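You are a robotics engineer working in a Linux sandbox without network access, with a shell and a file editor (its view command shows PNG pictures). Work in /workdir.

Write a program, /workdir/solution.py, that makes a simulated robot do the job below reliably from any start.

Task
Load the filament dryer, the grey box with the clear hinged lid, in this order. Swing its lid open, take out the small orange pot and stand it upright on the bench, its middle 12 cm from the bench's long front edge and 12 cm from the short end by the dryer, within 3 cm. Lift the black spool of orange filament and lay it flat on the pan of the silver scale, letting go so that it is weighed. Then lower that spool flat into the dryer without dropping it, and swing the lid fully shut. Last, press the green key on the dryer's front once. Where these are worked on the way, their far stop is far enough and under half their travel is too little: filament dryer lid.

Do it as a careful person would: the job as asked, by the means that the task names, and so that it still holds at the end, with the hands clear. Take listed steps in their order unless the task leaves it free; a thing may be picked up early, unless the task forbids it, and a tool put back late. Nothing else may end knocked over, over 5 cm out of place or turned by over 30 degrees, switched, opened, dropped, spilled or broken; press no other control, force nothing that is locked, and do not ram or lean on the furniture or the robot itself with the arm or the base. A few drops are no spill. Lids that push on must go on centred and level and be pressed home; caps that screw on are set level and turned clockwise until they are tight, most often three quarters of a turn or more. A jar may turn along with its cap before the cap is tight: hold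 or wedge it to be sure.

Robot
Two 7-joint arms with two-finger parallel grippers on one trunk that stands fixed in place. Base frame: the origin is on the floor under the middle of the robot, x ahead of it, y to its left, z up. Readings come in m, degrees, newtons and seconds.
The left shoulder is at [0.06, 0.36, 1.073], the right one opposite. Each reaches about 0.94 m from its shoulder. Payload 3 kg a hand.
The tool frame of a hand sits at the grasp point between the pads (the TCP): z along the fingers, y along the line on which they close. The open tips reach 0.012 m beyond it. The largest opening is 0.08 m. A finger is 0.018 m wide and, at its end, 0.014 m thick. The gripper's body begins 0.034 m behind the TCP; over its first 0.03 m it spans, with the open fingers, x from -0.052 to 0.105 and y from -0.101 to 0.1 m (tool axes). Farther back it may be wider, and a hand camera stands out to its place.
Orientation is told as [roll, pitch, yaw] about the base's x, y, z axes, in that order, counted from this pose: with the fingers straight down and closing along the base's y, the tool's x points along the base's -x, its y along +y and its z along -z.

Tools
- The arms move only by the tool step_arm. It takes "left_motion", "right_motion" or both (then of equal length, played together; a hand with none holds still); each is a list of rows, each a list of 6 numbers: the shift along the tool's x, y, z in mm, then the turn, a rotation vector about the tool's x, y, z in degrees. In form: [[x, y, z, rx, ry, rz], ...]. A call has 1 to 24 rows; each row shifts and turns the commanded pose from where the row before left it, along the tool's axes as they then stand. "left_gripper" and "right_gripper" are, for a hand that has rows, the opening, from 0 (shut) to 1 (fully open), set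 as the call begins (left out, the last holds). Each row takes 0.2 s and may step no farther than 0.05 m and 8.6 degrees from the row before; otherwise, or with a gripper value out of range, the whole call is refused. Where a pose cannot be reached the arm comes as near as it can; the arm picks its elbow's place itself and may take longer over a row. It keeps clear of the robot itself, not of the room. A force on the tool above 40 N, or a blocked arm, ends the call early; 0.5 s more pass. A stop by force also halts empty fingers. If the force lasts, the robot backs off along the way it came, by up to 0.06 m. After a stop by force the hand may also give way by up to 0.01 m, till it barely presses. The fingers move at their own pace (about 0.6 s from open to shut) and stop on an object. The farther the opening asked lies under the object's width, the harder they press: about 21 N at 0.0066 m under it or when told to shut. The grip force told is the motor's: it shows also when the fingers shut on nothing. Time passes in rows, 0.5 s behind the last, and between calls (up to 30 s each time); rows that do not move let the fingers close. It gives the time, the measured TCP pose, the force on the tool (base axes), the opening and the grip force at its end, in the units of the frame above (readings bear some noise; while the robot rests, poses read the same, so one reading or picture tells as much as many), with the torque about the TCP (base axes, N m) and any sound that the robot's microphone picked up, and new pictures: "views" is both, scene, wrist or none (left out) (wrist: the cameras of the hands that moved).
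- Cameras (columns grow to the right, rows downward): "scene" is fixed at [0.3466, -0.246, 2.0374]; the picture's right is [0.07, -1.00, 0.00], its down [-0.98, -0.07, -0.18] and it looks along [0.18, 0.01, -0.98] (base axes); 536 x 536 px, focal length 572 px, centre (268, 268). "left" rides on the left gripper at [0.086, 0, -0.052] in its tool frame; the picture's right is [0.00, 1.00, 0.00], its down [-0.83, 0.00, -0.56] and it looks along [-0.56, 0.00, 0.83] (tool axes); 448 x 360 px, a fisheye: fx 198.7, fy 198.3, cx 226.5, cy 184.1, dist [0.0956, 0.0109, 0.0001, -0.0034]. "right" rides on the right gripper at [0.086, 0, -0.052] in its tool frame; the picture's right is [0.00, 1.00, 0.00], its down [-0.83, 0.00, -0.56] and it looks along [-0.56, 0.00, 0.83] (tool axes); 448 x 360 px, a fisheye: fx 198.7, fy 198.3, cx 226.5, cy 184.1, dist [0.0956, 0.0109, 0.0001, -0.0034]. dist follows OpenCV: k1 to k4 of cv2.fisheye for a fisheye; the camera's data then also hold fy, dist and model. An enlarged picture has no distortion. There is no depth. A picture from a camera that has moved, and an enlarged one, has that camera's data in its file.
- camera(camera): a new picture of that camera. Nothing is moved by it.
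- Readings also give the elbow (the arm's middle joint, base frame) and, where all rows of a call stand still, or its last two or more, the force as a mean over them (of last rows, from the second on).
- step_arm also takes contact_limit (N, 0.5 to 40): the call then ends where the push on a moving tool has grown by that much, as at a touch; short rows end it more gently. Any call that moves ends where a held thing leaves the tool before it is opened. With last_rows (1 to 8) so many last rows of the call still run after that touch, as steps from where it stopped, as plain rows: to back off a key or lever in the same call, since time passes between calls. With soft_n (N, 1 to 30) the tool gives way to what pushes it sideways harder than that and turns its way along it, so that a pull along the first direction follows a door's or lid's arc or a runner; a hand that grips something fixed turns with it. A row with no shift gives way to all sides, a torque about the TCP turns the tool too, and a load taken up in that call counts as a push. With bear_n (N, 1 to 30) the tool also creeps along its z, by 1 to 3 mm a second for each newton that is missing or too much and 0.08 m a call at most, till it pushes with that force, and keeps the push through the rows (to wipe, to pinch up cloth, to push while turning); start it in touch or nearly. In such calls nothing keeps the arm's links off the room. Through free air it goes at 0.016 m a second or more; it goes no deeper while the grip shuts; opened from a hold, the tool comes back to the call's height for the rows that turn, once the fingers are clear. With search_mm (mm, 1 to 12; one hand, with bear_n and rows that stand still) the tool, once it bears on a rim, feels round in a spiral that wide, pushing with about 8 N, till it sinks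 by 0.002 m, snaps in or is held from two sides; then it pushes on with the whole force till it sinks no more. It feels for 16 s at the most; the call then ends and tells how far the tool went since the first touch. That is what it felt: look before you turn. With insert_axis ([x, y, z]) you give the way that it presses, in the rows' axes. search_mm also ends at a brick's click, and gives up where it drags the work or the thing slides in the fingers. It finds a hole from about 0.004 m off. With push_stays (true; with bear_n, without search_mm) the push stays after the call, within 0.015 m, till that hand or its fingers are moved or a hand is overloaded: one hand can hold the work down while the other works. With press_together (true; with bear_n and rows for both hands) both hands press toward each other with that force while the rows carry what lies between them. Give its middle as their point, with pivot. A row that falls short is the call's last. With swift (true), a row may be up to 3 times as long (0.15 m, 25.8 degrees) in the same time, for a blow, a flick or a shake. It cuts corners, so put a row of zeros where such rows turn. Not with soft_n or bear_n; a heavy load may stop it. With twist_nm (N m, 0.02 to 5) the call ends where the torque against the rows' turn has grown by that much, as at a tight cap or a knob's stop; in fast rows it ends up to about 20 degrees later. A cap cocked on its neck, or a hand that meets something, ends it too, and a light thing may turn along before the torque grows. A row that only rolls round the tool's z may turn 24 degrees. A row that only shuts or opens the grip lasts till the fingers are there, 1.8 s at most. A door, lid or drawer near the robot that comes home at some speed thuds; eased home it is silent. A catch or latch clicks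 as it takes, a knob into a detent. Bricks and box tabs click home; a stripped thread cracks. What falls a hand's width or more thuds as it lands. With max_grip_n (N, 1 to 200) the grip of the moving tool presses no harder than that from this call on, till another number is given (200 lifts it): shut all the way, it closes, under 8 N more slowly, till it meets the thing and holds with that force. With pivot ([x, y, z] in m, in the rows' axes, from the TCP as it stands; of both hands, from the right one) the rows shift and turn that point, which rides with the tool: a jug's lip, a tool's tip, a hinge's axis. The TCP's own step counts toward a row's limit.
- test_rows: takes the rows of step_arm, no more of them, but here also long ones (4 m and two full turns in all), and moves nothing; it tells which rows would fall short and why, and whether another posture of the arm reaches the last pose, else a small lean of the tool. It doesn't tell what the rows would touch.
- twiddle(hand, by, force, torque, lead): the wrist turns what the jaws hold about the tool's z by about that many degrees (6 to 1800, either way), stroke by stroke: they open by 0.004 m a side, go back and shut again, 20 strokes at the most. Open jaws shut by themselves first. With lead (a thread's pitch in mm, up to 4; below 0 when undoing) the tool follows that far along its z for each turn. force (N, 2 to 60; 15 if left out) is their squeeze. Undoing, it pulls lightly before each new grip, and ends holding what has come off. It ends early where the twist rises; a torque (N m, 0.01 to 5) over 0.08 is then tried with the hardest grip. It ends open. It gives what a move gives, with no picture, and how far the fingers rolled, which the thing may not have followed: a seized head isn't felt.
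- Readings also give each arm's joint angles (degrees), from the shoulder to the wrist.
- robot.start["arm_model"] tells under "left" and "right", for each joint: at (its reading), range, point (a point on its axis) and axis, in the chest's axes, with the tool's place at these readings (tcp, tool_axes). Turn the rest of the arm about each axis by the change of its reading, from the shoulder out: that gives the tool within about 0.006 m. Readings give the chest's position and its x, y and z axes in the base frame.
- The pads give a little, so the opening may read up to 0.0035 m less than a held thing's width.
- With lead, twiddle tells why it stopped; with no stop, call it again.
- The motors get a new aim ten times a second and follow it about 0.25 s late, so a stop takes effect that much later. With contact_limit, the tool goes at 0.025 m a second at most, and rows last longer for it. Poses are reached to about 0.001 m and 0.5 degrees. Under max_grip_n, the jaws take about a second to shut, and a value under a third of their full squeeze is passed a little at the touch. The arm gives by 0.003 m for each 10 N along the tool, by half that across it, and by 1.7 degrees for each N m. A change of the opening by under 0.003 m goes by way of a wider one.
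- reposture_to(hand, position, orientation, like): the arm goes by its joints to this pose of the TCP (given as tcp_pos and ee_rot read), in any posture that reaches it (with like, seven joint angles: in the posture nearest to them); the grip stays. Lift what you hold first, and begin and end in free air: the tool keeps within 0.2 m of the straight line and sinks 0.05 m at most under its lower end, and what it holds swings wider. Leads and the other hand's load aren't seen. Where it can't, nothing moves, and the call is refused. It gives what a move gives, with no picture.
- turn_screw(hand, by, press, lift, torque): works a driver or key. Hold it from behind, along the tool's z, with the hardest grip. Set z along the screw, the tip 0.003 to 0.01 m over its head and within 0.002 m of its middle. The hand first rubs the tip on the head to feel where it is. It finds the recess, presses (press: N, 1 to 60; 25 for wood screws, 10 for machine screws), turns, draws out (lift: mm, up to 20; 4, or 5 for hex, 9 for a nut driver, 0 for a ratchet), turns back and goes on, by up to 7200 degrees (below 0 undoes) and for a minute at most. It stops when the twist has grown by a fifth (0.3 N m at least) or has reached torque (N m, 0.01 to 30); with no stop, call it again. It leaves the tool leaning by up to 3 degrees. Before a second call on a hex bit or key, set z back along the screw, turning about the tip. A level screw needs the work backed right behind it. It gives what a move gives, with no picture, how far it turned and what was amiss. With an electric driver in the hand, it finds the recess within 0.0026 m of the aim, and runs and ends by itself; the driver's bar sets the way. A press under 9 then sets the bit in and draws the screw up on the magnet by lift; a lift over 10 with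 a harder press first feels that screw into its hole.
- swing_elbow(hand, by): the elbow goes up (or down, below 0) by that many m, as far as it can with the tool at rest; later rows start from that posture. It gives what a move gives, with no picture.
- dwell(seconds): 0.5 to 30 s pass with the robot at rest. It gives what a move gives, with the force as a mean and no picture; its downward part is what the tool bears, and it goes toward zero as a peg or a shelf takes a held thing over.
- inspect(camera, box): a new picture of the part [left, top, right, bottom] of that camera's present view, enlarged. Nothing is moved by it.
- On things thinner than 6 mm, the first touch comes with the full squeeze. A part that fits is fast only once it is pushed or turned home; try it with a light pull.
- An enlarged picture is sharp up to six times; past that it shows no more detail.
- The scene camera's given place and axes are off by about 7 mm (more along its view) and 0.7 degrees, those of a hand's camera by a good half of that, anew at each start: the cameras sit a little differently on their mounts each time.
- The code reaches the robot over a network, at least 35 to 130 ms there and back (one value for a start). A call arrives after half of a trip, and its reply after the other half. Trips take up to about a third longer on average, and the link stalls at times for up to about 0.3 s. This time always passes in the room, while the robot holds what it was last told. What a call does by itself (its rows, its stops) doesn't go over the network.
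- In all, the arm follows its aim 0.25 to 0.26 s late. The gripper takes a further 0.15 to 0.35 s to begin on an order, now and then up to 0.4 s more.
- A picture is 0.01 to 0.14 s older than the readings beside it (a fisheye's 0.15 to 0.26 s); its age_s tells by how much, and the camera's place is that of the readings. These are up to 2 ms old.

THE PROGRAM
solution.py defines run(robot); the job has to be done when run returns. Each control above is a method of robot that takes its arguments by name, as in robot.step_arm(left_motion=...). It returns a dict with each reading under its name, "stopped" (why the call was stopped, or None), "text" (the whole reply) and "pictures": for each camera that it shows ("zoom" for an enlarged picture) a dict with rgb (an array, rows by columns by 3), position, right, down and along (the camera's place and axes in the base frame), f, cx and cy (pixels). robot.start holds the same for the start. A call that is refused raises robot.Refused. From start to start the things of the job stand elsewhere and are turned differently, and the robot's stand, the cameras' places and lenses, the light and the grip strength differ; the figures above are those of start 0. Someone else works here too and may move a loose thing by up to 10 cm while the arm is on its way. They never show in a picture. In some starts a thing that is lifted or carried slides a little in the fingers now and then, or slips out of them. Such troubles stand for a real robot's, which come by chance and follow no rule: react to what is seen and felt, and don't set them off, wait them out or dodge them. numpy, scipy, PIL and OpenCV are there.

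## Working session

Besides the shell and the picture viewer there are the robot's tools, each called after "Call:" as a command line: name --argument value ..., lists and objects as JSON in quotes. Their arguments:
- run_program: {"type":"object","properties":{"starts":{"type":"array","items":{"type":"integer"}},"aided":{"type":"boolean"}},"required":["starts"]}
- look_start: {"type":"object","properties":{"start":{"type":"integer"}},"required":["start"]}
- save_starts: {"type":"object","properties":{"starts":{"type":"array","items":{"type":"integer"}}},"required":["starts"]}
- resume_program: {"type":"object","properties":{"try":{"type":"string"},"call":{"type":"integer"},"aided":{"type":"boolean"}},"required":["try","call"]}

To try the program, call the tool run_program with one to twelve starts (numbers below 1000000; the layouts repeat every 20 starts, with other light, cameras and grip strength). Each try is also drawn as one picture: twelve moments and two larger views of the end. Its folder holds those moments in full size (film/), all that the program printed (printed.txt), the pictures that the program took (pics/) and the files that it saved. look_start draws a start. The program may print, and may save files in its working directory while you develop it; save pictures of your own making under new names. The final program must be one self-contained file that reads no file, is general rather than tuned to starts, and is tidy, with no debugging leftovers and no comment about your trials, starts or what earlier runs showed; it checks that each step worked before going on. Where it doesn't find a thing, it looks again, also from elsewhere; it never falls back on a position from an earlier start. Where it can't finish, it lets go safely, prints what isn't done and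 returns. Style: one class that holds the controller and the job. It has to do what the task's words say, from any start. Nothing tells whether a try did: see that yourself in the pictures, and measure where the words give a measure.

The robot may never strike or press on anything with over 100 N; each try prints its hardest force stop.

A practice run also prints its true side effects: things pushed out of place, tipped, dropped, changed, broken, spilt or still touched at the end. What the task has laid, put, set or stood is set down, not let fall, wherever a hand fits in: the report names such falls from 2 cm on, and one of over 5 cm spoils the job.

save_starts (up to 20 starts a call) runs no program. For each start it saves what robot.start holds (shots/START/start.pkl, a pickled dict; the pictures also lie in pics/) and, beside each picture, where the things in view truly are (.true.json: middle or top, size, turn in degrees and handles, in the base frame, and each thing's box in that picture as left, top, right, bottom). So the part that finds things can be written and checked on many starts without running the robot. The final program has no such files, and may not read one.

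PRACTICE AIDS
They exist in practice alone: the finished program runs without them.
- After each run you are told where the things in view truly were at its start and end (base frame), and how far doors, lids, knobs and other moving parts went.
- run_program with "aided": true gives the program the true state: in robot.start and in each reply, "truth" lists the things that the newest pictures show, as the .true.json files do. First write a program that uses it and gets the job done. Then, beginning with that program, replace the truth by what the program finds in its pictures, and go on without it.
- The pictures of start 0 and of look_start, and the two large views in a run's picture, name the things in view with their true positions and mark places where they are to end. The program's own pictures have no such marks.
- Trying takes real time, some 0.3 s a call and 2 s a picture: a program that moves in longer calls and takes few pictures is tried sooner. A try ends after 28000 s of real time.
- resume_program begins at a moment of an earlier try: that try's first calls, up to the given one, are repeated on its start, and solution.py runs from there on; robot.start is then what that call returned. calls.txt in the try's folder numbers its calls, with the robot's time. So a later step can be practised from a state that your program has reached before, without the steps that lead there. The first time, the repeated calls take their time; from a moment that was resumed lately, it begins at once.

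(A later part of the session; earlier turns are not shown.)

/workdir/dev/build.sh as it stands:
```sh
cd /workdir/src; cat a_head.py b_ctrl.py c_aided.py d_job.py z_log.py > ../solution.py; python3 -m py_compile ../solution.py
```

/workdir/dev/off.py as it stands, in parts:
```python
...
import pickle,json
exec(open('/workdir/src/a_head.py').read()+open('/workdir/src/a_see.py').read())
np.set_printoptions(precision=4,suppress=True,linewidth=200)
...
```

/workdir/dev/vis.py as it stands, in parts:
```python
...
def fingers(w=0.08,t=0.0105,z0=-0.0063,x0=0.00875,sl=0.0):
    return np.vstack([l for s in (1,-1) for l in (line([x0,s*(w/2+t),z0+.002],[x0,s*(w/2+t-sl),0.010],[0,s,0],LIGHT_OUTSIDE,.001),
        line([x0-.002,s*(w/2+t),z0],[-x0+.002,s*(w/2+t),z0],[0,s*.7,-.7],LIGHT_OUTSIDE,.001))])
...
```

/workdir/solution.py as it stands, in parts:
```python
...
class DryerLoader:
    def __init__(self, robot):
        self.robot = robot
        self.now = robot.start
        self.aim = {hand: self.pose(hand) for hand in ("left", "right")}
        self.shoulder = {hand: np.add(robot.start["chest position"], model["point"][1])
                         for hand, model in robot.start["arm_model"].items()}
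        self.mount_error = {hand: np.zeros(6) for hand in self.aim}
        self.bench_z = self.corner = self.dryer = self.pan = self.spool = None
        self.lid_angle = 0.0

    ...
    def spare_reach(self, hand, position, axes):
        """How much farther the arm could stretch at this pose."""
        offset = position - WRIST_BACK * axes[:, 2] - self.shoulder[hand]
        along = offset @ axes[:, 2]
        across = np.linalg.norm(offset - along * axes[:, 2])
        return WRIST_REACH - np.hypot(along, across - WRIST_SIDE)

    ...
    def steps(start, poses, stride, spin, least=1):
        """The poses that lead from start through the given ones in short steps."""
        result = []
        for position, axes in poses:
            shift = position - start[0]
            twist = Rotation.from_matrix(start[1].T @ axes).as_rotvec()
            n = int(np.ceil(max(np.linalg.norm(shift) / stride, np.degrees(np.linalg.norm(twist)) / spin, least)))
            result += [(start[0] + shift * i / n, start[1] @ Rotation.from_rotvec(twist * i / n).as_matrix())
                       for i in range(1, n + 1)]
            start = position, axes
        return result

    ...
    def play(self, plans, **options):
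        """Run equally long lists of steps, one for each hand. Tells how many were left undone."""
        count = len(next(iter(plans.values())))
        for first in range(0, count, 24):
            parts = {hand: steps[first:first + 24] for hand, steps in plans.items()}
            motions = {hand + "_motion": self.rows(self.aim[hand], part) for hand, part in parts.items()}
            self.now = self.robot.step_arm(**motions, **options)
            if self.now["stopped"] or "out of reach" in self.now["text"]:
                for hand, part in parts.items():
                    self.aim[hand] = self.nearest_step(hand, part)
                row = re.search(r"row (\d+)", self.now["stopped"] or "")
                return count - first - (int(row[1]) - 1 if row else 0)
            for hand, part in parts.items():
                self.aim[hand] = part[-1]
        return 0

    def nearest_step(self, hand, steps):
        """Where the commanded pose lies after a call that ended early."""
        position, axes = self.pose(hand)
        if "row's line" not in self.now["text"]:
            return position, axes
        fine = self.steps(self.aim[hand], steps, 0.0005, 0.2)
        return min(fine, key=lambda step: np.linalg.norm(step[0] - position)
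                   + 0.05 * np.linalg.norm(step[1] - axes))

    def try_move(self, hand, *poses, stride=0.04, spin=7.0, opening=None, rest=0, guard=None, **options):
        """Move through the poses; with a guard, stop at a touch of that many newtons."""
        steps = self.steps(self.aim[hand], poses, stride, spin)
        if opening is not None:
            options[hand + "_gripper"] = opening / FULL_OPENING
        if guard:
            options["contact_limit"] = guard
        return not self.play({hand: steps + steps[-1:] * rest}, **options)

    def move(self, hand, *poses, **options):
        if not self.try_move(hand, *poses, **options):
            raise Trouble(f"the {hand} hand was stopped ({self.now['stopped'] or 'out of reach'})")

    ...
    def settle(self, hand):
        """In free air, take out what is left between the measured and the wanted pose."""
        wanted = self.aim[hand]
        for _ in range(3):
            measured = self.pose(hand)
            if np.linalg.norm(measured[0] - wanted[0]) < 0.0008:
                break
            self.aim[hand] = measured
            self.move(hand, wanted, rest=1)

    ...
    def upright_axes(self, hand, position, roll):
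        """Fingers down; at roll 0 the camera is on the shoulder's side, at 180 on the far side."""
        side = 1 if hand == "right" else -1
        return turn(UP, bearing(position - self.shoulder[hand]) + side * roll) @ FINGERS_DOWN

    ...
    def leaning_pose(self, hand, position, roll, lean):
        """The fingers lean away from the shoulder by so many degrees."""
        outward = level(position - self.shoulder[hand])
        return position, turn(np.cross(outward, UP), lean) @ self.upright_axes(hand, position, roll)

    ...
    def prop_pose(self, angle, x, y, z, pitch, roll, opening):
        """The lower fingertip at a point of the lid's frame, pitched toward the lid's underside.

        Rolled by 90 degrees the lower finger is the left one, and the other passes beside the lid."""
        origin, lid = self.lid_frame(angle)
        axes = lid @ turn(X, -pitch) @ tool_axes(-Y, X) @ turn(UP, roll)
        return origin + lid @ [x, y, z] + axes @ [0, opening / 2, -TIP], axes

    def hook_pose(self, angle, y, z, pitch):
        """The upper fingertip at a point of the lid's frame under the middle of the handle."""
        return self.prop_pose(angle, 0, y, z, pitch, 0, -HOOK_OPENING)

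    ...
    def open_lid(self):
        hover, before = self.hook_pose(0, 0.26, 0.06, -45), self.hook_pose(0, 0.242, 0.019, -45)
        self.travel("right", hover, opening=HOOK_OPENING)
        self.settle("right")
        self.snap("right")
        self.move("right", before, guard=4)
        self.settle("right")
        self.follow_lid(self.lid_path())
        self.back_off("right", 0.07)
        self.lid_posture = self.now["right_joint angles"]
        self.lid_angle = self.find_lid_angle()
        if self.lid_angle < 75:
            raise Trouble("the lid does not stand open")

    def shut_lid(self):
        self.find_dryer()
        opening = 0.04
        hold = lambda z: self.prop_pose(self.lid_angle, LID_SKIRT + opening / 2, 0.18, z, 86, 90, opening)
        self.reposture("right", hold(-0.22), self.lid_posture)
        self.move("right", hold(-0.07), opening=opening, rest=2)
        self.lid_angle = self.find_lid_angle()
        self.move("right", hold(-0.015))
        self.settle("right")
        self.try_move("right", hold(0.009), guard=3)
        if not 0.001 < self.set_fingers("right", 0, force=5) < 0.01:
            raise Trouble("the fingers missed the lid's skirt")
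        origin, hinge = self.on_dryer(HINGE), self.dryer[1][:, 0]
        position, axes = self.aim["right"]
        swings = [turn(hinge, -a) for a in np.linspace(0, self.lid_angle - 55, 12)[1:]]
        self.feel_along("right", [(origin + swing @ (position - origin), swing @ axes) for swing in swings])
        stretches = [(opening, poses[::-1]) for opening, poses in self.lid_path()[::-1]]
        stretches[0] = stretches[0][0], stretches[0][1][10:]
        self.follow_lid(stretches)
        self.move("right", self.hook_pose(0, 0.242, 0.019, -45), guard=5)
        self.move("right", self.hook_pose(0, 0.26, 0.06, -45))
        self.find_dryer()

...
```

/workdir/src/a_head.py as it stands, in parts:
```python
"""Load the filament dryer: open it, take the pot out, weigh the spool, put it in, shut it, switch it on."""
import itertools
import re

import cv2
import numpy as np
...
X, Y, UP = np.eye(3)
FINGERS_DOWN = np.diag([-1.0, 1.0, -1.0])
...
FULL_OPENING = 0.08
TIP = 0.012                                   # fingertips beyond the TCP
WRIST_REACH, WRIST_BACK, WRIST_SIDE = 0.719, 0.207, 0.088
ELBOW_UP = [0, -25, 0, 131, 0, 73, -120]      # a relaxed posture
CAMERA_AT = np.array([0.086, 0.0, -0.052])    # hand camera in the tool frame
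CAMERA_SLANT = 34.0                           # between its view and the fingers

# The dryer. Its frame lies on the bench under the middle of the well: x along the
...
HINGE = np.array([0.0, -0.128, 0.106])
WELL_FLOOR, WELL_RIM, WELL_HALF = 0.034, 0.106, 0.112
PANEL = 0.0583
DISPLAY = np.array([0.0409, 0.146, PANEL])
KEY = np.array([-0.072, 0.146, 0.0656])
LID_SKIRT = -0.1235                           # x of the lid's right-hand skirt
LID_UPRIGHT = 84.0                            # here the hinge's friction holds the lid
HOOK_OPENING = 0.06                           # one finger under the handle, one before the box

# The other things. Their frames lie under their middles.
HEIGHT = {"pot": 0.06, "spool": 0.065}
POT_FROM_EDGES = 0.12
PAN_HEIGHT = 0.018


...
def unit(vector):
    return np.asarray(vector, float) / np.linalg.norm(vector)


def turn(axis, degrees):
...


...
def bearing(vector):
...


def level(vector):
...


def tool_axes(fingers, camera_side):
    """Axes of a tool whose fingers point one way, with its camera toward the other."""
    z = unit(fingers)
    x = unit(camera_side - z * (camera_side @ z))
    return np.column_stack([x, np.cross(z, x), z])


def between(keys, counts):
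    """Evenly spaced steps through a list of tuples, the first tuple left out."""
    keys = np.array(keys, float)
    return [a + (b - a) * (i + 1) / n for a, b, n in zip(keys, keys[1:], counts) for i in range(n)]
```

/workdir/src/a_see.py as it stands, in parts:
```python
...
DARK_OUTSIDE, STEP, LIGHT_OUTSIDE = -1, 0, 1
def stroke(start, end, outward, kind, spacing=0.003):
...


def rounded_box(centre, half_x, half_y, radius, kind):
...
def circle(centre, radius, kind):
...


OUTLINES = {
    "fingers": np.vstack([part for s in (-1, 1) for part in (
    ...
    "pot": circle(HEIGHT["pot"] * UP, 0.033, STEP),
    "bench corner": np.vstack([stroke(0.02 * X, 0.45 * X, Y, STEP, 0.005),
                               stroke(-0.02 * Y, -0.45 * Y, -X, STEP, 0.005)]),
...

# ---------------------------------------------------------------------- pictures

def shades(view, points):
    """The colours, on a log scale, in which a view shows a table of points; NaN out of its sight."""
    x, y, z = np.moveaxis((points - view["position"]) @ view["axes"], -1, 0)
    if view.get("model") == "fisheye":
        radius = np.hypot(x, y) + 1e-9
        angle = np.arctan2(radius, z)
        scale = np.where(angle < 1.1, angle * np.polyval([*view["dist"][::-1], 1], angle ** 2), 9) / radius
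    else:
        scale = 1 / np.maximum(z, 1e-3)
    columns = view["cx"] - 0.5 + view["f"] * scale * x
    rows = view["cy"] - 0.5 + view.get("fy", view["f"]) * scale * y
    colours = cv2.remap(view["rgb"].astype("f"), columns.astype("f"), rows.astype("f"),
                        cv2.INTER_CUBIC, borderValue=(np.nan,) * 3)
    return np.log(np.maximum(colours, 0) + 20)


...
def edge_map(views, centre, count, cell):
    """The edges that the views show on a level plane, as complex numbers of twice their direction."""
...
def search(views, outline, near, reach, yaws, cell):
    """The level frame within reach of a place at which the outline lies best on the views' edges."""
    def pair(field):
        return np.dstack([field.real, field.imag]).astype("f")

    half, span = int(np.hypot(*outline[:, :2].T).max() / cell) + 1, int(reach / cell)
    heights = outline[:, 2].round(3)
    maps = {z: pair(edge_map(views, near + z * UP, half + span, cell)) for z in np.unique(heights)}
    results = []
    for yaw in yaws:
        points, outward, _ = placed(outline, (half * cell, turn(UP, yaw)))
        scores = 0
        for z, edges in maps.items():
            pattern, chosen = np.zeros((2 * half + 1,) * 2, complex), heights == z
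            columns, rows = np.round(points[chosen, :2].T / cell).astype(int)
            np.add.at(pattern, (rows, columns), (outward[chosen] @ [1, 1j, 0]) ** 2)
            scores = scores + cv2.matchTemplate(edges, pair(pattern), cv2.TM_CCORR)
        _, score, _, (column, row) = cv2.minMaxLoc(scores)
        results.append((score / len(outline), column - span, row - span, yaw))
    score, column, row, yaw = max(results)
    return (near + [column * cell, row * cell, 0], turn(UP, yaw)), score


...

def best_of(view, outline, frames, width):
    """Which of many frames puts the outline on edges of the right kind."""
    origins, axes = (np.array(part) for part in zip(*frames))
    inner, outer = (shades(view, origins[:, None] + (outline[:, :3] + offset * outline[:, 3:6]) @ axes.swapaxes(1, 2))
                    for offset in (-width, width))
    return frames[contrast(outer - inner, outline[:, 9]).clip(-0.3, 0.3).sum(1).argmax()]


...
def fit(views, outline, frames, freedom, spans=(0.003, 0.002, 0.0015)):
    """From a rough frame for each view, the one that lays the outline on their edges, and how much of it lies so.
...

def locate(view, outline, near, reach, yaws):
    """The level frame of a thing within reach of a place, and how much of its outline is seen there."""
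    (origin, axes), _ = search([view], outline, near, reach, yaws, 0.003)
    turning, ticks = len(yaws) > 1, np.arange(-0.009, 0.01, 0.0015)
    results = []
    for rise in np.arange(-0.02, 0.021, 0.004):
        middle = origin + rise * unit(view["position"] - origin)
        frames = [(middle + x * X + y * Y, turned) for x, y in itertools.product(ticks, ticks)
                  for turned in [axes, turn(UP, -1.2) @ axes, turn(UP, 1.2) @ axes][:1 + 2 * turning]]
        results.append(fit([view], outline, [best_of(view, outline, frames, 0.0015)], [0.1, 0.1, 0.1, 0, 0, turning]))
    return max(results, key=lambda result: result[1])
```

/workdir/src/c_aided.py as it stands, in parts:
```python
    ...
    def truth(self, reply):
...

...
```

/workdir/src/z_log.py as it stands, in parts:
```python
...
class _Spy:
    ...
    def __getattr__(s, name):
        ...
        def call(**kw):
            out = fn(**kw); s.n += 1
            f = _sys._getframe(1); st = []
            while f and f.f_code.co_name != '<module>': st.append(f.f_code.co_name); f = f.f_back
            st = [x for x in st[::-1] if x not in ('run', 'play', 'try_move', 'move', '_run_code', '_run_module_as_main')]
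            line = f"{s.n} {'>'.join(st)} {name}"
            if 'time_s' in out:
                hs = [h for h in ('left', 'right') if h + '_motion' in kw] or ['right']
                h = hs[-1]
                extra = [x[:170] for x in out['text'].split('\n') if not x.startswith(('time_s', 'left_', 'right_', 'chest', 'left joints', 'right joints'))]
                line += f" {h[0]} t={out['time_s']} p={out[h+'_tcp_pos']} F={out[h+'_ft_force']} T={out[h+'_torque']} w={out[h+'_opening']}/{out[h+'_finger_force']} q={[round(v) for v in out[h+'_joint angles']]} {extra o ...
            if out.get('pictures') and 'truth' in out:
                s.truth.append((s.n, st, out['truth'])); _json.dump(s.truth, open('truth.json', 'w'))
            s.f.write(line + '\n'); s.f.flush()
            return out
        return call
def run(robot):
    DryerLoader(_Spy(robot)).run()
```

```bash
cd /workdir; python3 - <<'EOF'
s=open('src/a_see.py').read()
i=s.index('OUTLINES = {'); j=s.index('# ---------------------------------------------------------------------- pictures')
s=s[:i]+'''FINGERTIPS = np.vstack([part for s in (-1, 1) for part in (
    stroke([0.00875, s * 0.0487, -0.0043], [0.00875, s * 0.0487, 0.01], s * Y, LIGHT_OUTSIDE, 0.001),
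    stroke([0.00675, s * 0.0487, -0.0063], [-0.00675, s * 0.0487, -0.0063], s * Y - UP, LIGHT_OUTSIDE, 0.001))])
GASKET = np.vstack([rounded_box(0.128 * Y, 0.122, 0.122, 0.018, DARK_OUTSIDE),
                    rounded_box(0.128 * Y, 0.1256, 0.1256, 0.022, LIGHT_OUTSIDE)])
CONTROLS = np.vstack([stroke([-0.09, 0.165, PANEL], [0.09, 0.165, PANEL], Y, STEP),
                      *(stroke([s * 0.099, 0.135, PANEL], [s * 0.099, 0.16, PANEL], s * X, STEP) for s in (-1, 1)),
                      rounded_box(DISPLAY, 0.0447, 0.0114, 0.001, LIGHT_OUTSIDE),
                      circle(KEY, 0.0087, STEP)])
SHUT_DRYER = np.vstack([CONTROLS, rounded_box(0.105 * UP, 0.123, 0.123, 0.02, DARK_OUTSIDE)])
OPEN_DRYER = np.vstack([CONTROLS, rounded_box(0.102 * UP, 0.125, 0.125, 0.022, STEP)])
SCALE = np.vstack([rounded_box([0, 0.018, PAN_HEIGHT], 0.0842, 0.109, 0.019, STEP),
                   rounded_box([0, 0.105, PAN_HEIGHT], 0.03, 0.012, 0.002, STEP),
                   circle([-0.056, 0.105, PAN_HEIGHT], 0.009, STEP)])
SPOOL = np.vstack([circle(HEIGHT["spool"] * UP, radius, kind)
                   for radius, kind in ((0.0995, STEP), (0.047, LIGHT_OUTSIDE), (0.03, DARK_OUTSIDE))])
POT = circle(HEIGHT["pot"] * UP, 0.033, STEP)
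CORNER = np.vstack([stroke(0.02 * X, 0.45 * X, -Y, STEP, 0.005), stroke(0.02 * Y, 0.45 * Y, -X, STEP, 0.005)])

# How a thing is looked for: its outlines, the point of it to look at and from how far, whether it has a front,
# how far its height may be off, and the share of an outline that must be seen.
Search = namedtuple("Search", "outlines middle distance has_front rise share")
SEARCHES = {
    "dryer": Search([SHUT_DRYER, OPEN_DRYER], [0, 0.03, 0.09], 0.31, True, 0.02, 0.65),
    "scale": Search([SCALE], [0, 0.02, PAN_HEIGHT], 0.3, True, 0, 0.55),
    "spool": Search([SPOOL], [0, 0, 0.065], 0.26, False, 0.02, 0.5),
    "pot": Search([POT], [0, 0, 0.05], 0.25, False, 0, 0.75),
    "bench corner": Search([CORNER], [0.1, 0.1, 0], 0.36, True, 0, 0.3),
}


'''+s[j:]
s=s.replace('''    score, column, row, yaw = max(results)
    return (near + [column * cell, row * cell, 0], turn(UP, yaw)), score
''','''    _, column, row, yaw = max(results)
    return near + [column * cell, row * cell, 0], turn(UP, yaw)
''').replace("results.append((score / len(outline), column","results.append((score, column")
i=s.index('def locate')
s=s[:i]+'''def locate(view, outline, near, yaws, rise):
    """The level frame of a thing that stands near a place, and how much of its outline is seen there."""
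    origin, axes = search([view], outline, near, 0.14, yaws, 0.003)
    turning, ticks = len(yaws) > 1, np.arange(-0.009, 0.01, 0.0015)
    twists = [turn(UP, twist) @ axes for twist in ((-1.2, 0, 1.2) if turning else (0,))]
    results = []
    for shift in np.arange(-rise, rise + 0.001, 0.004):
        middle = origin + shift * unit(view["position"] - origin)
        frames = [(middle + x * X + y * Y, twist) for x, y, twist in itertools.product(ticks, ticks, twists)]
        results.append(fit([view], outline, [best_of(view, outline, frames)], [0.1, 0.1, 5 * rise, 0, 0, turning]))
    return max(results, key=lambda result: result[1])


def bench_height(views):
    """The height of the level plane on which the views agree best."""
    return max(np.arange(0.6, 0.96, 0.006),
               key=lambda z: np.mean(abs(edge_map(views, np.array([0.7, 0, z]), 50, 0.008)) ** 2)) - 0.006
'''
s=s.replace("def best_of(view, outline, frames, width):","def best_of(view, outline, frames):").replace("for offset in (-width, width))","for offset in (-0.0015, 0.0015))")
open('src/a_see.py','w').write(s)

s=open('src/a_head.py').read()
s=s.replace("import re\n","import re\nfrom collections import namedtuple\n")
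s=s.replace('''CAMERA_SLANT = 34.0                           # between its view and the fingers
''','''CAMERA_SLANT = 20.0                           # between the fingers and the middle of the zoom box
ZOOM_BOX = [106, 16, 346, 256]                # the part of a hand's picture above its fingers
GRIPPER_BODY = np.array(                      # points on its knuckles, palm, camera and wrist
    [[x, y, -0.02] for x in (-0.01, 0.01) for y in (-0.045, 0.045)]
    + [[x, y, -0.034] for x in (-0.025, 0.025) for y in np.linspace(-0.102, 0.102, 13)]
    + [[x, y, z] for x in (-0.052, 0.06, 0.08, 0.1, 0.118) for y in (-0.025, 0.025) for z in (-0.043, -0.085)]
    + [[x, y, z] for x in (-0.05, 0.05) for y in (-0.05, 0.05) for z in (-0.15, -0.27)])
''')
s=s.replace('''POT_FROM_EDGES = 0.12
PAN_HEIGHT = 0.018
''','''SPREAD = {"pot": 0.0355, "spool": 0.025}      # the opening at which the fingers' backs hold it from inside
POT_FROM_EDGES = 0.12
PAN_HEIGHT = 0.018

ATTEMPTS = 5
''')
s=s.replace('''def tool_axes(''','''def within(frame, point):
    return (point - frame[0]) @ frame[1]


def point_of(frame, point):
    return frame[0] + frame[1] @ point


def shifted(pose, shift):
    return pose[0] + shift, pose[1]


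def tool_axes(''')
open('src/a_head.py','w').write(s)
EOF
cat > src/b_ctrl.py <<'EOF'


class DryerLoader:
    def __init__(self, robot):
        self.robot = robot
        self.now = robot.start
        self.aim = {hand: self.pose(hand) for hand in ("left", "right")}
        self.shoulder = {hand: np.add(robot.start["chest position"], model["point"][1])
                         for hand, model in robot.start["arm_model"].items()}
        self.camera_at = dict.fromkeys(self.aim, CAMERA_AT)
        self.parked = set()
        self.frames = {}
        self.bench_z = self.lid_angle = self.idle_display = None
        self.lid_posture = ELBOW_UP
        self.key_clicked = False

    # ------------------------------------------------------------------ moving

    def pose(self, hand):
        axes = Rotation.from_euler("xyz", self.now[hand + "_ee_rot"], degrees=True).as_matrix()
        return np.array(self.now[hand + "_tcp_pos"], float), axes @ FINGERS_DOWN

    def opening(self, hand):
        return self.now[hand + "_opening"]

    def spare_reach(self, hand, position, axes):
        """How much farther the arm could stretch at this pose."""
        offset = position - WRIST_BACK * axes[:, 2] - self.shoulder[hand]
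        along = offset @ axes[:, 2]
        across = np.linalg.norm(offset - along * axes[:, 2])
        return WRIST_REACH - np.hypot(along, across - WRIST_SIDE)

    @staticmethod
    def steps(start, poses, stride, spin):
        """The poses that lead from start through the given ones in short steps."""
        result = []
        for position, axes in poses:
            shift = position - start[0]
            twist = Rotation.from_matrix(start[1].T @ axes).as_rotvec()
            n = int(np.ceil(max(np.linalg.norm(shift) / stride, np.degrees(np.linalg.norm(twist)) / spin, 1)))
            result += [(start[0] + shift * i / n, start[1] @ Rotation.from_rotvec(twist * i / n).as_matrix())
                       for i in range(1, n + 1)]
            start = position, axes
        return result

    def play(self, hand, steps, **options):
        """Run a list of steps. Tells how many of them were left undone."""
        self.parked.discard(hand)
        for first in range(0, len(steps), 24):
            part = steps[first:first + 24]
            rows = [np.r_[within(a, b[0]) * 1000, Rotation.from_matrix(a[1].T @ b[1]).as_rotvec(degrees=True)].tolist()
                    for a, b in zip([self.aim[hand]] + part, part)]
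            self.now = self.robot.step_arm(**{hand + "_motion": rows}, **options)
            if self.now["stopped"] or "out of reach" in self.now["text"]:
                self.aim[hand] = self.nearest_step(hand, part)
                row = re.search(r"row (\d+)", self.now["stopped"] or "")
                return len(steps) - first - (int(row[1]) - 1 if row else 0)
            self.aim[hand] = part[-1]
        return 0

    def nearest_step(self, hand, steps):
        """Where the commanded pose lies after a call that ended early."""
        position, axes = self.pose(hand)
        if "row's line" not in self.now["text"]:
            return position, axes
        fine = self.steps(self.aim[hand], steps, 0.0005, 0.2)
        return min(fine, key=lambda step: np.linalg.norm(step[0] - position) + 0.05 * np.linalg.norm(step[1] - axes))

    def try_move(self, hand, *poses, stride=0.04, spin=7.0, opening=None, rest=0, **options):
        """Move through the poses and rest for some rows. Tells whether the hand got there."""
        steps = self.steps(self.aim[hand], poses, stride, spin)
        if opening is not None:
            options[hand + "_gripper"] = opening / FULL_OPENING
        return not self.play(hand, steps + steps[-1:] * rest, **options)

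    def move(self, hand, *poses, **options):
        if not self.try_move(hand, *poses, **options):
            raise RuntimeError(f"the {hand} hand was stopped ({self.now['stopped'] or 'out of reach'})")

    def feel_along(self, hand, poses):
        """Follow poses in touch with something, going on after a brief catch. Tells how many were not reached."""
        steps = self.steps(self.aim[hand], poses, 0.04, 7.0)
        for _ in range(8):
            undone = self.play(hand, steps, contact_limit=9)
            if not undone or np.linalg.norm(self.now[hand + "_ft_force"]) > 6:
                break
            steps = steps[-undone:]
        return min(undone, len(poses))

    def settle(self, hand):
        """In free air, take out what is left between the measured and the wanted pose."""
        wanted = self.aim[hand]
        for _ in range(3):
            measured = self.pose(hand)
            if np.linalg.norm(measured[0] - wanted[0]) < 0.0008:
                break
            self.aim[hand] = measured
            self.move(hand, wanted, rest=1)

    def set_fingers(self, hand, opening, force=200):
        self.try_move(hand, self.aim[hand], opening=opening, rest=3, max_grip_n=force)
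        return self.opening(hand)

    def back_off(self, hand, distance):
        self.move(hand, shifted(self.aim[hand], -distance * self.aim[hand][1][:, 2]), stride=0.02, rest=2)

    def reposture(self, hand, pose, like):
        orientation = Rotation.from_matrix(pose[1] @ FINGERS_DOWN).as_euler("xyz", degrees=True)
        self.now = self.robot.reposture_to(hand=hand, position=pose[0].tolist(),
                                           orientation=orientation.tolist(), like=list(like))
        self.aim[hand] = self.pose(hand)

    def upright_axes(self, hand, position, roll):
        """Fingers down; at roll 0 the camera is on the shoulder's side, at 180 on the far side."""
        side = 1 if hand == "right" else -1
        return turn(UP, bearing(position - self.shoulder[hand]) + side * roll) @ FINGERS_DOWN

    def wrist_roll(self, hand, pose):
        quaternion = Rotation.from_matrix(pose[1] @ self.upright_axes(hand, pose[0], 0).T).as_quat()
        roll = 2 * np.degrees(np.arctan2(quaternion[2], quaternion[3])) * (1 if hand == "right" else -1)
        return (roll + 110) % 360 - 110

    def leaning_pose(self, hand, position, roll, lean):
        """The fingers lean away from the shoulder by so many degrees."""
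        outward = level(position - self.shoulder[hand])
        return position, turn(np.cross(outward, UP), lean) @ self.upright_axes(hand, position, roll)

    def swing_round(self, hand, start, end):
        """Poses from start to end that roll the wrist the way its joint allows."""
        rolls = [self.wrist_roll(hand, pose) for pose in (start, end)]
        leans = [Rotation.from_matrix(pose[1] @ self.upright_axes(hand, pose[0], roll).T).as_rotvec()
                 for pose, roll in zip((start, end), rolls)]
        n = int(np.ceil(max(abs(rolls[1] - rolls[0]) / 14, np.linalg.norm(end[0] - start[0]) / 0.08, 1)))
        poses = []
        for t in np.linspace(0, 1, n + 1):
            position, roll, lean = ((1 - t) * a + t * b for a, b in ((start[0], end[0]), rolls, leans))
            poses.append((position, Rotation.from_rotvec(lean).as_matrix() @ self.upright_axes(hand, position, roll)))
        return poses

    def aloft(self, hand, pose):
        """The pose raised above all that stands on the bench and drawn away from the dryer's lid."""
        rise = max(0.0, self.bench_z + 0.22 - pose[0][2])
        pose = shifted(pose, rise * (UP + 0.3 * unit(level(self.shoulder[hand] - pose[0]))))
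        if "dryer" in self.frames:
            x, y, _ = within(self.frames["dryer"], pose[0])
            if abs(x) < 0.2 and y < 0.07:
                pose = shifted(pose, (0.07 - y) * self.frames["dryer"][1][:, 1])
        return pose

    def glide(self, hand, pose, **options):
        way = self.swing_round(hand, self.aloft(hand, self.aim[hand]), self.aloft(hand, pose))
        self.move(hand, *way, pose, **options)

    def park(self, hand):
        if hand in self.parked:
            return
        side = np.sign(self.shoulder[hand][1])
        pose = self.leaning_pose(hand, self.shoulder[hand] + [0.42, 0.04 * side, 0.08], 120, 0)
        self.glide(hand, pose)
        if abs(self.now[hand + "_joint angles"][2]) > 30:
            self.reposture(hand, pose, ELBOW_UP)
        self.parked.add(hand)

    def travel(self, hand, pose, opening=FULL_OPENING):
        """Bring an empty hand to a pose, the other one out of its way and its own shoulder not wound up."""
        self.park("left" if hand == "right" else "right")
        self.glide(hand, pose, opening=opening, rest=2, max_grip_n=200)
        if abs(self.now[hand + "_joint angles"][2]) > 80:
            self.park(hand)
            self.glide(hand, pose, rest=2)
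EOF
cat > src/c_find.py <<'EOF'

    # ------------------------------------------------------------------ looking

    def view(self, hand, picture):
        tool = self.pose(hand)
        return {**picture, "tool": tool, "position": point_of(tool, self.camera_at[hand]),
                "axes": np.column_stack([picture[axis] for axis in ("right", "down", "along")])}

    def snap(self, hand):
        return self.view(hand, self.robot.camera(camera=hand)["pictures"][hand])

    def zoom(self, hand):
        return self.view(hand, self.robot.inspect(camera=hand, box=ZOOM_BOX)["pictures"]["zoom"])

    def calibrated(self, hand, picture):
        """The view of a picture, after telling from the open fingers in it where the camera really sits."""
        view = self.view(hand, picture)
        tool, ticks = view["tool"], np.arange(-0.018, 0.019, 0.0015)
        frames = [shifted(tool, view["axes"] @ shift) for shift in itertools.product(ticks, ticks, 1.5 * ticks)]
        seen, share = fit([view], FINGERTIPS, [best_of(view, FINGERTIPS, frames)], [0.1] * 3, (0.002, 0.001))
        if share > 0.75:
            self.camera_at[hand] = self.camera_at[hand] - within(tool, seen[0])
        return self.view(hand, picture)

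    def survey(self):
        """Wide views of the bench from both hands."""
        views = []
        for hand, place, roll, lean in (("left", [0.5, -0.14, 0.08], 70, 10), ("right", [0.4, 0.14, 0.15], 10, 0),
                                        ("right", [0.6, 0.12, 0.08], 150, 30)):
            self.travel(hand, self.leaning_pose(hand, self.shoulder[hand] + place, roll, lean))
            views.append(self.calibrated(hand, self.snap(hand)))
        return views

    def spot(self, name, views):
        """Note where in wide views a thing seems to be."""
        near, reach = np.array([0.65, 0, self.bench_z]), 0.6
        yaws = np.arange(0, 360, 4) if SEARCHES[name].has_front else [0]
        if name == "bench corner":
            near, reach = self.on_dryer(0.55 * Y), 0.5
            yaws = bearing(self.frames["dryer"][1][:, 0]) + np.add.outer([-90, 180], np.arange(-20, 21, 2)).ravel()
        elif name == "pot":
            near, reach = self.ground(self.frames[name][0]), 0.22
        self.frames[name] = search(views, SEARCHES[name].outlines[0], near, reach, yaws, 0.004)

    def in_well(self, position):
        return max(abs(within(self.frames["dryer"], position)[:2])) < WELL_HALF

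    def ground(self, position):
        """The point of the well's floor, the scale's pan or the bench that lies under a position."""
        on_pan = (abs(within(self.frames["scale"], position)[:2]) < 0.09).all()
        return level(position) + UP * (self.bench_z + (WELL_FLOOR if self.in_well(position) else on_pan * PAN_HEIGHT))

    def recognise(self, name, view):
        """If the view shows the thing near its noted place, note where, and give the outline that it has."""
        how, (origin, axes) = SEARCHES[name], self.frames[name]
        yaws = bearing(axes[:, 0]) + np.arange(-30, 31, 3) if how.has_front else [0]
        near = self.ground(origin) if name in HEIGHT else level(origin) + self.bench_z * UP
        results = [(*locate(view, outline, near, yaws, how.rise), outline) for outline in how.outlines]
        frame, share, outline = max(results, key=lambda result: result[1])
        self.log(name, view, frame, share)
        if share < how.share:
            return None
        self.frames[name] = frame
        return outline

    def look_pose(self, hand, target, distance, roll):
        outward = level(target - self.shoulder[hand])
        slant = np.interp(np.linalg.norm(outward), [0.45, 0.85], [-18, 18]) + np.interp(roll, [60, 155], [18, 0])
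        wanted = turn(np.cross(outward, UP), slant) @ -UP
        axes = self.upright_axes(hand, target, roll)
        sight = axes @ turn(Y, -CAMERA_SLANT) @ UP
        axes = turn(np.cross(sight, wanted), np.degrees(np.arccos(sight @ wanted))) @ axes
        return target - distance * wanted - axes @ CAMERA_AT, axes

    def find(self, name, rolls=(155, 100)):
        """Look closely at a thing: where it was noted, then from another side, then where a new survey shows it."""
        how = SEARCHES[name]
        for surveyed in (False, True):
            if surveyed:
                self.spot(name, self.survey())
            for roll, farther in zip(rolls, (0, 0.04)):
                target = point_of(self.frames[name], how.middle)
                hand = "left" if name == "spool" and target[1] > 0.03 else "right"
                self.travel(hand, self.look_pose(hand, target, how.distance + farther, roll))
                view = self.zoom(hand)
                outline = self.recognise(name, view)
                if outline is not None:
                    return view, outline
        raise RuntimeError(f"the {name} was not found")

    def find_dryer(self):
        """Two looks from different sides tell where the dryer stands whichever way the camera leans."""
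        views, frames = [], []
        for rolls in ((70, 90), (155, 135)):
            view, outline = self.find("dryer", rolls)
            views.append(view)
            frames.append(self.frames["dryer"])
        if np.linalg.norm(frames[0][0] - frames[1][0]) > 0.015:
            raise RuntimeError("the two looks at the dryer disagree")
        self.frames["dryer"], share = fit(views, outline, frames, [0.1, 0.1, 0.1, 0, 0, 1] + [0.0015] * 3)
        self.log("dryer*", views[-1], self.frames["dryer"], share)
        self.bench_z = self.frames["dryer"][0][2]
        self.find_lid(views)

    def find_lid(self, views):
        rough = best_of(views[0], GASKET, [self.lid_frame(angle) for angle in np.arange(0, 115, 0.5)])
        (_, axes), share = fit(views, GASKET, [rough] * len(views), [0, 0, 0, 1])
        self.lid_angle = np.degrees(np.arctan2(axes[2, 1], axes[2, 2]))
        self.log("lid", views[-1], self.lid_angle, share)
        if share < 0.12:
            raise RuntimeError("the lid was not found")

    def look_round(self):
        views = [self.calibrated(hand, self.robot.start["pictures"][hand]) for hand in self.aim]
        self.bench_z = bench_height(views)
        views += self.survey()
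        self.bench_z = bench_height(views)
        for name in ("dryer", "scale", "spool", "bench corner"):
            self.spot(name, views)
        self.frames["pot"] = self.on_dryer(WELL_FLOOR * UP), np.eye(3)
EOF
cat > src/d_job.py <<'EOF'

    # ------------------------------------------------------------------ the lid

    def on_dryer(self, point):
        return point_of(self.frames["dryer"], point)

    def lid_frame(self, angle):
        return self.on_dryer(HINGE), self.frames["dryer"][1] @ turn(X, angle)

    def prop_pose(self, angle, x, y, z, pitch, roll, opening):
        """The lower fingertip at a point of the lid's frame, pitched toward the lid's underside.

        Rolled by 90 degrees the lower finger is the left one, and the other passes beside the lid."""
        lid = self.lid_frame(angle)
        axes = lid[1] @ turn(X, -pitch) @ tool_axes(-Y, X) @ turn(UP, roll)
        return point_of(lid, [x, y, z]) + axes @ [0, opening / 2, -TIP], axes

    def hook_pose(self, angle, y, z, pitch):
        """The upper fingertip at a point of the lid's frame under the middle of the handle."""
        return self.prop_pose(angle, 0, y, z, pitch, 0, -HOOK_OPENING)

    def lid_path(self):
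        """The way from before the shut lid to the upright one, as pairs of an opening and a pose.

        The upper finger lifts the handle, the lower one takes over under the lid's edge and pushes it up."""
        def prop(opening, keys, counts):
            return [(opening, self.prop_pose(*key, opening)) for key in between(keys, counts)]

        hook = between([(0, 0.227, 0.017, -45), (3, 0.226, 0.022, -44), (12, 0.221, 0.0235, -35),
                        (38, 0.216, 0.0245, 3)], [9, 5, 10])
        return ([(HOOK_OPENING, self.hook_pose(*key)) for key in [BEFORE_HANDLE, *hook]]
                + prop(0.013, [(33, 0, 0.216, 0.007, 0, 0), (33, 0, 0.223, 0.008, 10, 0),
                               (33, 0, 0.224, 0.011, 22, 0)], [3, 3])
                + prop(0.02, [(33, 0, 0.225, 0.011, 22, 0), (33, 0, 0.226, 0.0105, 33, 0)], [3])
                + prop(0.05, [(30, 0, 0.218, 0.0105, 30, 0), (34, -0.01, 0.229, 0.0105, 41, 0),
                              (40, -0.1, 0.229, 0.0105, 41, 0), (40, -0.1, 0.222, 0.003, 33, 90),
                              (55, -0.1, 0.21, 0.005, 48, 90), (70, -0.1, 0.19, 0.008, 66, 90),
                              (LID_UPRIGHT, -0.1, 0.18, 0.01, 82, 90)], [2, 4, 14, 5, 5, 5]))

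    def follow_lid(self, path):
        """Follow a lid path as far as it goes. Tells how many of its poses were reached."""
        reached = 0
        for opening, stretch in itertools.groupby(path, key=lambda pair: pair[0]):
            poses = [pose for _, pose in stretch]
            if abs(self.opening("right") - opening) > 0.003:
                self.set_fingers("right", opening)
            undone = self.feel_along("right", poses)
            reached += len(poses) - undone
            if undone:
                break
        return reached

    def lid_is_open(self):
        self.find_dryer()
        return self.lid_angle > 75

    def lid_is_shut(self):
        self.find_dryer()
        return self.lid_angle < 4

    def open_lid(self):
        if self.lid_angle > 4:
            self.shut_lid()
        path = self.lid_path()
        self.travel("right", self.hook_pose(*ABOVE_HANDLE), HOOK_OPENING)
        self.settle("right")
        self.move("right", path[0][1], contact_limit=4)
        self.settle("right")
        reached = self.follow_lid(path)
        if reached < len(path):
            self.follow_lid(path[reached::-1])
            raise RuntimeError("the hand was caught while it lifted the lid")
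        self.back_off("right", 0.07)
        self.lid_posture = self.now["right_joint angles"]

    def shut_lid(self):
        """Pull the lid forward by its skirt till it leans on a finger, then let it down the way it came up."""
        def at_skirt(z, opening=0.04):
            return self.prop_pose(self.lid_angle, LID_SKIRT + opening / 2, 0.18, z, 86, 90, opening)

        self.reposture("right", at_skirt(-0.22), self.lid_posture)
        self.move("right", at_skirt(-0.07), opening=0.04, rest=2)
        self.find_lid([self.snap("right")])
        self.move("right", at_skirt(-0.02))
        self.settle("right")
        self.try_move("right", at_skirt(0.009), contact_limit=3)
        if not 0.001 < self.set_fingers("right", 0, force=5) < 0.01:
            self.set_fingers("right", 0.04)
            raise RuntimeError("the fingers missed the lid's skirt")
        (hinge, lid), (position, axes) = self.lid_frame(0), self.aim["right"]
        swings = [turn(lid[:, 0], -angle) for angle in np.linspace(0, self.lid_angle - 55, 12)[1:]]
        self.feel_along("right", [(hinge + swing @ (position - hinge), swing @ axes) for swing in swings])
        path = self.lid_path()[::-1]
        reached = 10 + self.follow_lid(path[10:])
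        if reached < len(path):
            self.follow_lid(path[reached::-1])
            raise RuntimeError("the hand was caught while it let the lid down")
        self.move("right", self.hook_pose(*ABOVE_HANDLE))

    # ------------------------------------------------------------------ carrying

    def hold_pose(self, hand, name, foot, roll, lean):
        """The fingertips just inside the pot or the spool's bore; lean turns the upright tool about its own axes."""
        position = foot + UP * (HEIGHT[name] - HOLD_DEPTH[name])
        return position, self.upright_axes(hand, position, roll) @ lean

    def has_room(self, hand, pose):
        """Whether the arm reaches the pose and a little above, its gripper clear of the bench, box and lid."""
        if min(self.spare_reach(hand, *shifted(pose, rise * UP)) for rise in (0, 0.09)) < 0.006:
            return False
        body = pose[0] + GRIPPER_BODY @ pose[1].T
        x, y, z = within(self.frames["dryer"], body).T
        if not self.in_well(pose[0]):
            return z.min() > 0.04
        beyond = np.maximum(abs(x), abs(y)) - WELL_HALF
        floor = np.select([beyond < -0.005, beyond < 0.04], [WELL_FLOOR + 0.01, WELL_RIM + 0.003], WELL_RIM + 0.025)
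        return (z > floor).all() and within(self.lid_frame(self.lid_angle), body)[:, 2].max() < -0.01

    def plan_carry(self, name, goal, hands):
        """A hand, the least lean and the rolls with which there is room at the thing and at its goal."""
        if name == "spool":
            leans = [(forward, 0) for forward in range(0, 35, 2)]
        else:
            leans = sorted(itertools.product(range(-42, 43, 3), (0, -8, 8, -16, 16)),
                           key=lambda lean: abs(lean[0] - 6) + 2 * abs(lean[1]))
        rolls = sorted(range(-60, 206, 5), key=lambda roll: abs(roll - 130))
        for (forward, sideways), hand in itertools.product(leans, hands):
            lean = turn(Y, forward) @ turn(X, sideways)
            pick, place = (next((roll for roll in rolls
                                 if self.has_room(hand, self.hold_pose(hand, name, foot, roll, lean))), None)
                           for foot in (self.frames[name][0], goal))
            if None not in (pick, place):
                self.log("plan", None, (hand, forward, sideways, pick, place), 0)
                return hand, lean, pick, place
        raise RuntimeError(f"the {name} cannot be carried to its place within the arms' reach")

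    def holds(self, hand, name):
        return abs(self.opening(hand) - SPREAD[name]) < 0.004

    def pick_up(self, name, goal):
        """Hold the thing from inside with spread fingers. Gives the plan for carrying it."""
        for _ in range(3):
            expected = self.frames[name][0]
            hand, lean, pick, place = self.plan_carry(name, goal, ["right"] if name == "pot" else ["right", "left"])
            self.travel(hand, shifted(self.hold_pose(hand, name, expected, pick, lean), 0.035 * UP), 0)
            if self.recognise(name, self.snap(hand)) is None:
                self.find(name)
            elif np.linalg.norm(self.frames[name][0] - expected) < 0.008:
                break
        else:
            raise RuntimeError(f"the {name} is not where it was seen")
        grasp = self.hold_pose(hand, name, self.seat(name), pick, lean)
        self.move(hand, shifted(grasp, 0.025 * UP))
        self.settle(hand)
        self.move(hand, grasp, stride=0.004, contact_limit=4)
        self.set_fingers(hand, SPREAD[name] + (0.009 if name == "pot" else 0.02))
        if not self.holds(hand, name):
            self.set_fingers(hand, 0)
            raise RuntimeError(f"the fingers did not get hold of the {name}")
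        return hand, lean, pick, place

    def seat(self, name):
        """Where the thing stands: on the ground under it, unless it was seen well off that."""
        seen = self.frames[name][0]
        return self.ground(seen) if abs(self.ground(seen) - seen)[2] < 0.007 else seen

    def way_out(self, foot):
        """Places for the foot of a carried thing from above where it stands to the open bench."""
        low = level(foot) + UP * (self.bench_z + CARRY_HEIGHT)
        x, y, _ = within(self.frames["dryer"], foot)
        if max(abs(x), abs(y)) > 0.24:
            return [low]
        return [self.on_dryer(point) for point in ([x, y, WELL_RIM + 0.02], [x / 2, 0.2, WELL_RIM + 0.02],
                                                   [x / 2, 0.28, CARRY_HEIGHT + 0.03])]

    def carry(self, name, goal):
        """Set the thing down at the goal. If something is in the way, it is put back."""
        hand, lean, pick, place = self.pick_up(name, goal)
        out, back = self.way_out(self.frames[name][0]), self.way_out(goal)[::-1]
        stops = [(foot, pick) for foot in out] + [((out[-1] + back[0]) / 2, (pick + place) / 2)]
        route = [self.hold_pose(hand, name, *stop, lean) for stop in stops + [(foot, place) for foot in back]]
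        start, end = self.aim[hand], self.hold_pose(hand, name, goal, place, lean)
        try:
            self.move(hand, route[0], stride=0.012)
            self.move(hand, *route[1:], stride=0.025, spin=5)
            self.settle(hand)
            self.move(hand, shifted(end, 0.018 * UP), contact_limit=4)
        except RuntimeError:
            end = start
            if self.holds(hand, name):
                nearest = min(range(len(route)), key=lambda i: np.linalg.norm(route[i][0] - self.aim[hand][0]))
                self.try_move(hand, *route[nearest::-1], stride=0.02, spin=5)
            raise
        finally:
            self.let_go(hand, name, end[0][2])

    def let_go(self, hand, name, height):
        """Lower what the hand holds till it stands, which should be with the TCP at that height, and free it."""
        if self.holds(hand, name):
            below = level(self.aim[hand][0]) + (height - 0.012) * UP, self.aim[hand][1]
            self.try_move(hand, below, stride=0.003, contact_limit=5 if name == "spool" else 2.5)
        self.frames[name] = self.ground(self.aim[hand][0]), np.eye(3)
        self.set_fingers(hand, 0)
        self.try_move(hand, shifted(self.aim[hand], 0.035 * UP), stride=0.012)

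    def stands_at(self, name, goal, tolerance):
        self.find(name)
        off = self.frames[name][0] - goal
        return np.linalg.norm(level(off)) < tolerance and abs(off[2]) < 0.008

    # ------------------------------------------------------------------ the pot and the spool

    def pot_goal(self):
        return point_of(self.frames["bench corner"], [POT_FROM_EDGES, POT_FROM_EDGES, 0])

    def pan(self):
        """The middle of the pan, a little away from the scale's key."""
        return point_of(self.frames["scale"], [0.002, -0.005, PAN_HEIGHT])

    def pot_stands(self):
        return self.stands_at("pot", self.pot_goal(), 0.015)

    def spool_is_on_scale(self):
        return self.stands_at("spool", self.pan(), 0.015)

    def spool_is_in_dryer(self):
        return self.stands_at("spool", self.on_dryer(WELL_FLOOR * UP), 0.02)

    def stand_pot(self):
        self.carry("pot", self.pot_goal())

    def weigh_spool(self):
        self.carry("spool", self.pan())
        self.now = self.robot.dwell(seconds=2)

    def load_spool(self):
        self.carry("spool", self.on_dryer(WELL_FLOOR * UP))

    # ------------------------------------------------------------------ the key

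    def key_pose(self, rise):
        """The tip's edge of one finger above the key, the hand leaning away from the box."""
        left, front, _ = self.frames["dryer"][1].T
        axes = turn(left, -40) @ tool_axes(-UP, front)
        return self.on_dryer(KEY + [0.005 + KEY_OPENING / 2, 0, rise]) - axes @ [0.009, 0, TIP], axes

    def dryer_is_on(self):
        """Whether the key has clicked or the display has changed since it was first read."""
        self.travel("right", self.key_pose(0.05), KEY_OPENING)
        grid = DISPLAY + np.arange(-42, 43)[None, :, None] * 0.001 * X + np.arange(-11, 12)[:, None, None] * 0.001 * Y
        origin, axes = self.frames["dryer"]
        display = np.nan_to_num(shades(self.snap("right"), origin + grid @ axes.T)[..., 0]).astype("f")
        if self.idle_display is None:
            self.idle_display = display[3:-3, 3:-3]
        likeness = cv2.matchTemplate(display, self.idle_display, cv2.TM_CCOEFF_NORMED).max()
        self.log("display", None, likeness, self.key_clicked)
        return self.key_clicked or likeness < 0.78

    def press_key(self):
        self.settle("right")
        self.move("right", self.key_pose(0.005), contact_limit=4)
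        down = self.aim["right"][1].T @ -UP
        self.play("right", [self.aim["right"]] * 7, bear_n=6, insert_axis=down.tolist())
        self.key_clicked = "click" in self.now["text"]
        self.aim["right"] = self.pose("right")
        self.move("right", self.key_pose(0.05), stride=0.03)

    # ------------------------------------------------------------------ the job

    def achieve(self, is_done, act, prepare):
        """Act till a look shows that it is done. Tells whether it is."""
        for attempt in range(ATTEMPTS + 1):
            try:
                if attempt == 0:
                    prepare()
                if is_done():
                    return True
                if attempt < ATTEMPTS:
                    act()
            except (RuntimeError, self.robot.Refused) as trouble:
                print(f"Trouble: {trouble}.")
                self.get_clear()
        return False

    def get_clear(self):
        for hand in set(self.aim) - self.parked:
            self.aim[hand] = self.pose(hand)
            self.try_move(hand, shifted(self.aim[hand], -0.04 * self.aim[hand][1][:, 2]), contact_limit=15)

    def run(self):
        self.look_round()
        job = [("open the lid", self.lid_is_open, self.open_lid, lambda: None),
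               ("stand the pot on the bench", self.pot_stands, self.stand_pot, lambda: self.find("bench corner")),
               ("weigh the spool", self.spool_is_on_scale, self.weigh_spool, lambda: self.find("scale")),
               ("put the spool in the dryer", self.spool_is_in_dryer, self.load_spool, self.find_dryer),
               ("shut the lid", self.lid_is_shut, self.shut_lid, lambda: None),
               ("keep the pot in its place", self.pot_stands, self.stand_pot, lambda: None),
               ("press the key", self.dryer_is_on, self.press_key, lambda: None)]
        while job and self.achieve(*job[0][1:]):
            job.pop(0)
        for hand in self.aim:
            self.park(hand)
        print("Not done: " + "; ".join(step[0] for step in job) if job else "The dryer is loaded and switched on.")

    def log(self, *args):
        pass


def run(robot):
    DryerLoader(robot).run()
EOF
python3 - <<'EOF'
s=open('/workdir/src/a_head.py').read()
s=s.replace('''HOOK_OPENING = 0.06                           # one finger under the handle, one before the box
''','''HOOK_OPENING = 0.06                           # one finger under the handle, one before the box
ABOVE_HANDLE, BEFORE_HANDLE = (0, 0.26, 0.06, -45), (0, 0.242, 0.019, -45)
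KEY_OPENING = 0.04
''')
s=s.replace('''POT_FROM_EDGES = 0.12
''','''HOLD_DEPTH = {"pot": 0.003, "spool": 0.002}   # of the TCP under its top
CARRY_HEIGHT = 0.06                           # over the odds and ends on the bench
POT_FROM_EDGES = 0.12
''')
s=s.replace('''"""Evenly spaced steps through a list of tuples, the first tuple left out."""''','''"""Evenly spaced steps through a list of tuples."""''').replace("    return [a + (b - a)","    return [keys[0]] + [a + (b - a)")
open('/workdir/src/a_head.py','w').write(s)
s=open('/workdir/src/z_log.py').read()
s=s.replace("def run(robot):\n    DryerLoader(_Spy(robot)).run()","""_TN = {'dryer': 'filament dryer well', 'dryer*': 'filament dryer well', 'scale': 'kitchen scale pan', 'spool': 'part-used orange filament spool', 'pot': 'printed desiccant pot', 'lid': 'filament dryer lid'}
def _log(self, name, view, frame, share):
    s = self.robot; T = {t['name']: t for t in s.truth[-1][2]} if s.truth else {}; t = T.get(_TN.get(name))
    if isinstance(frame, tuple) and len(frame) == 2:
        txt = f"{np.round(frame[0], 4).tolist()} yaw {bearing(frame[1][:, 0]):.2f}"
        if t:
            c = np.array(t.get('centre', t.get('top')), float); c[2] = t['foot_top_z'][0] if name in HEIGHT else 0.76
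            txt += f" err {np.round((frame[0] - c) * 1000, 1).tolist()} tilt {t.get('tilt')}"
    else: txt = f"{frame} true {t and t.get('now')}"
    s.f.write(f"    # {name} {txt} share {share:.2f}\\n"); s.f.flush()
DryerLoader.log = _log
def run(robot):
    DryerLoader(_Spy(robot)).run()""")
s=s.replace("'_run_module_as_main')","'_run_module_as_main', 'achieve', '<lambda>')")
open('/workdir/src/z_log.py','w').write(s)
EOF
rm src/c_aided.py
echo 'cd /workdir/src; cat a_head.py a_see.py b_ctrl.py c_find.py d_job.py z_log.py "$@" > ../solution.py; python3 -m py_compile ../solution.py' > dev/build.sh; bash dev/build.sh; python3 -m pyflakes solution.py 2>&1 | head; grep -h "heard" runs/029_start14/log.txt | cut -c1-40,180-400; grep -n "def path\|test_rows" -r runs/*/calls.txt | head -3
```

```text
python3.13: No module named pyflakes
136 press_key step_arm r t=266.1 p=[0.76
runs/003_start13/calls.txt:6:6 9.4 s test_rows
```

```bash
cd /workdir; grep -h "heard" runs/029_start14/log.txt | sed 's/.*q=//'
```

```text
[48, 56, -48, 108, 13, 10, 55] ['heard: click']
```

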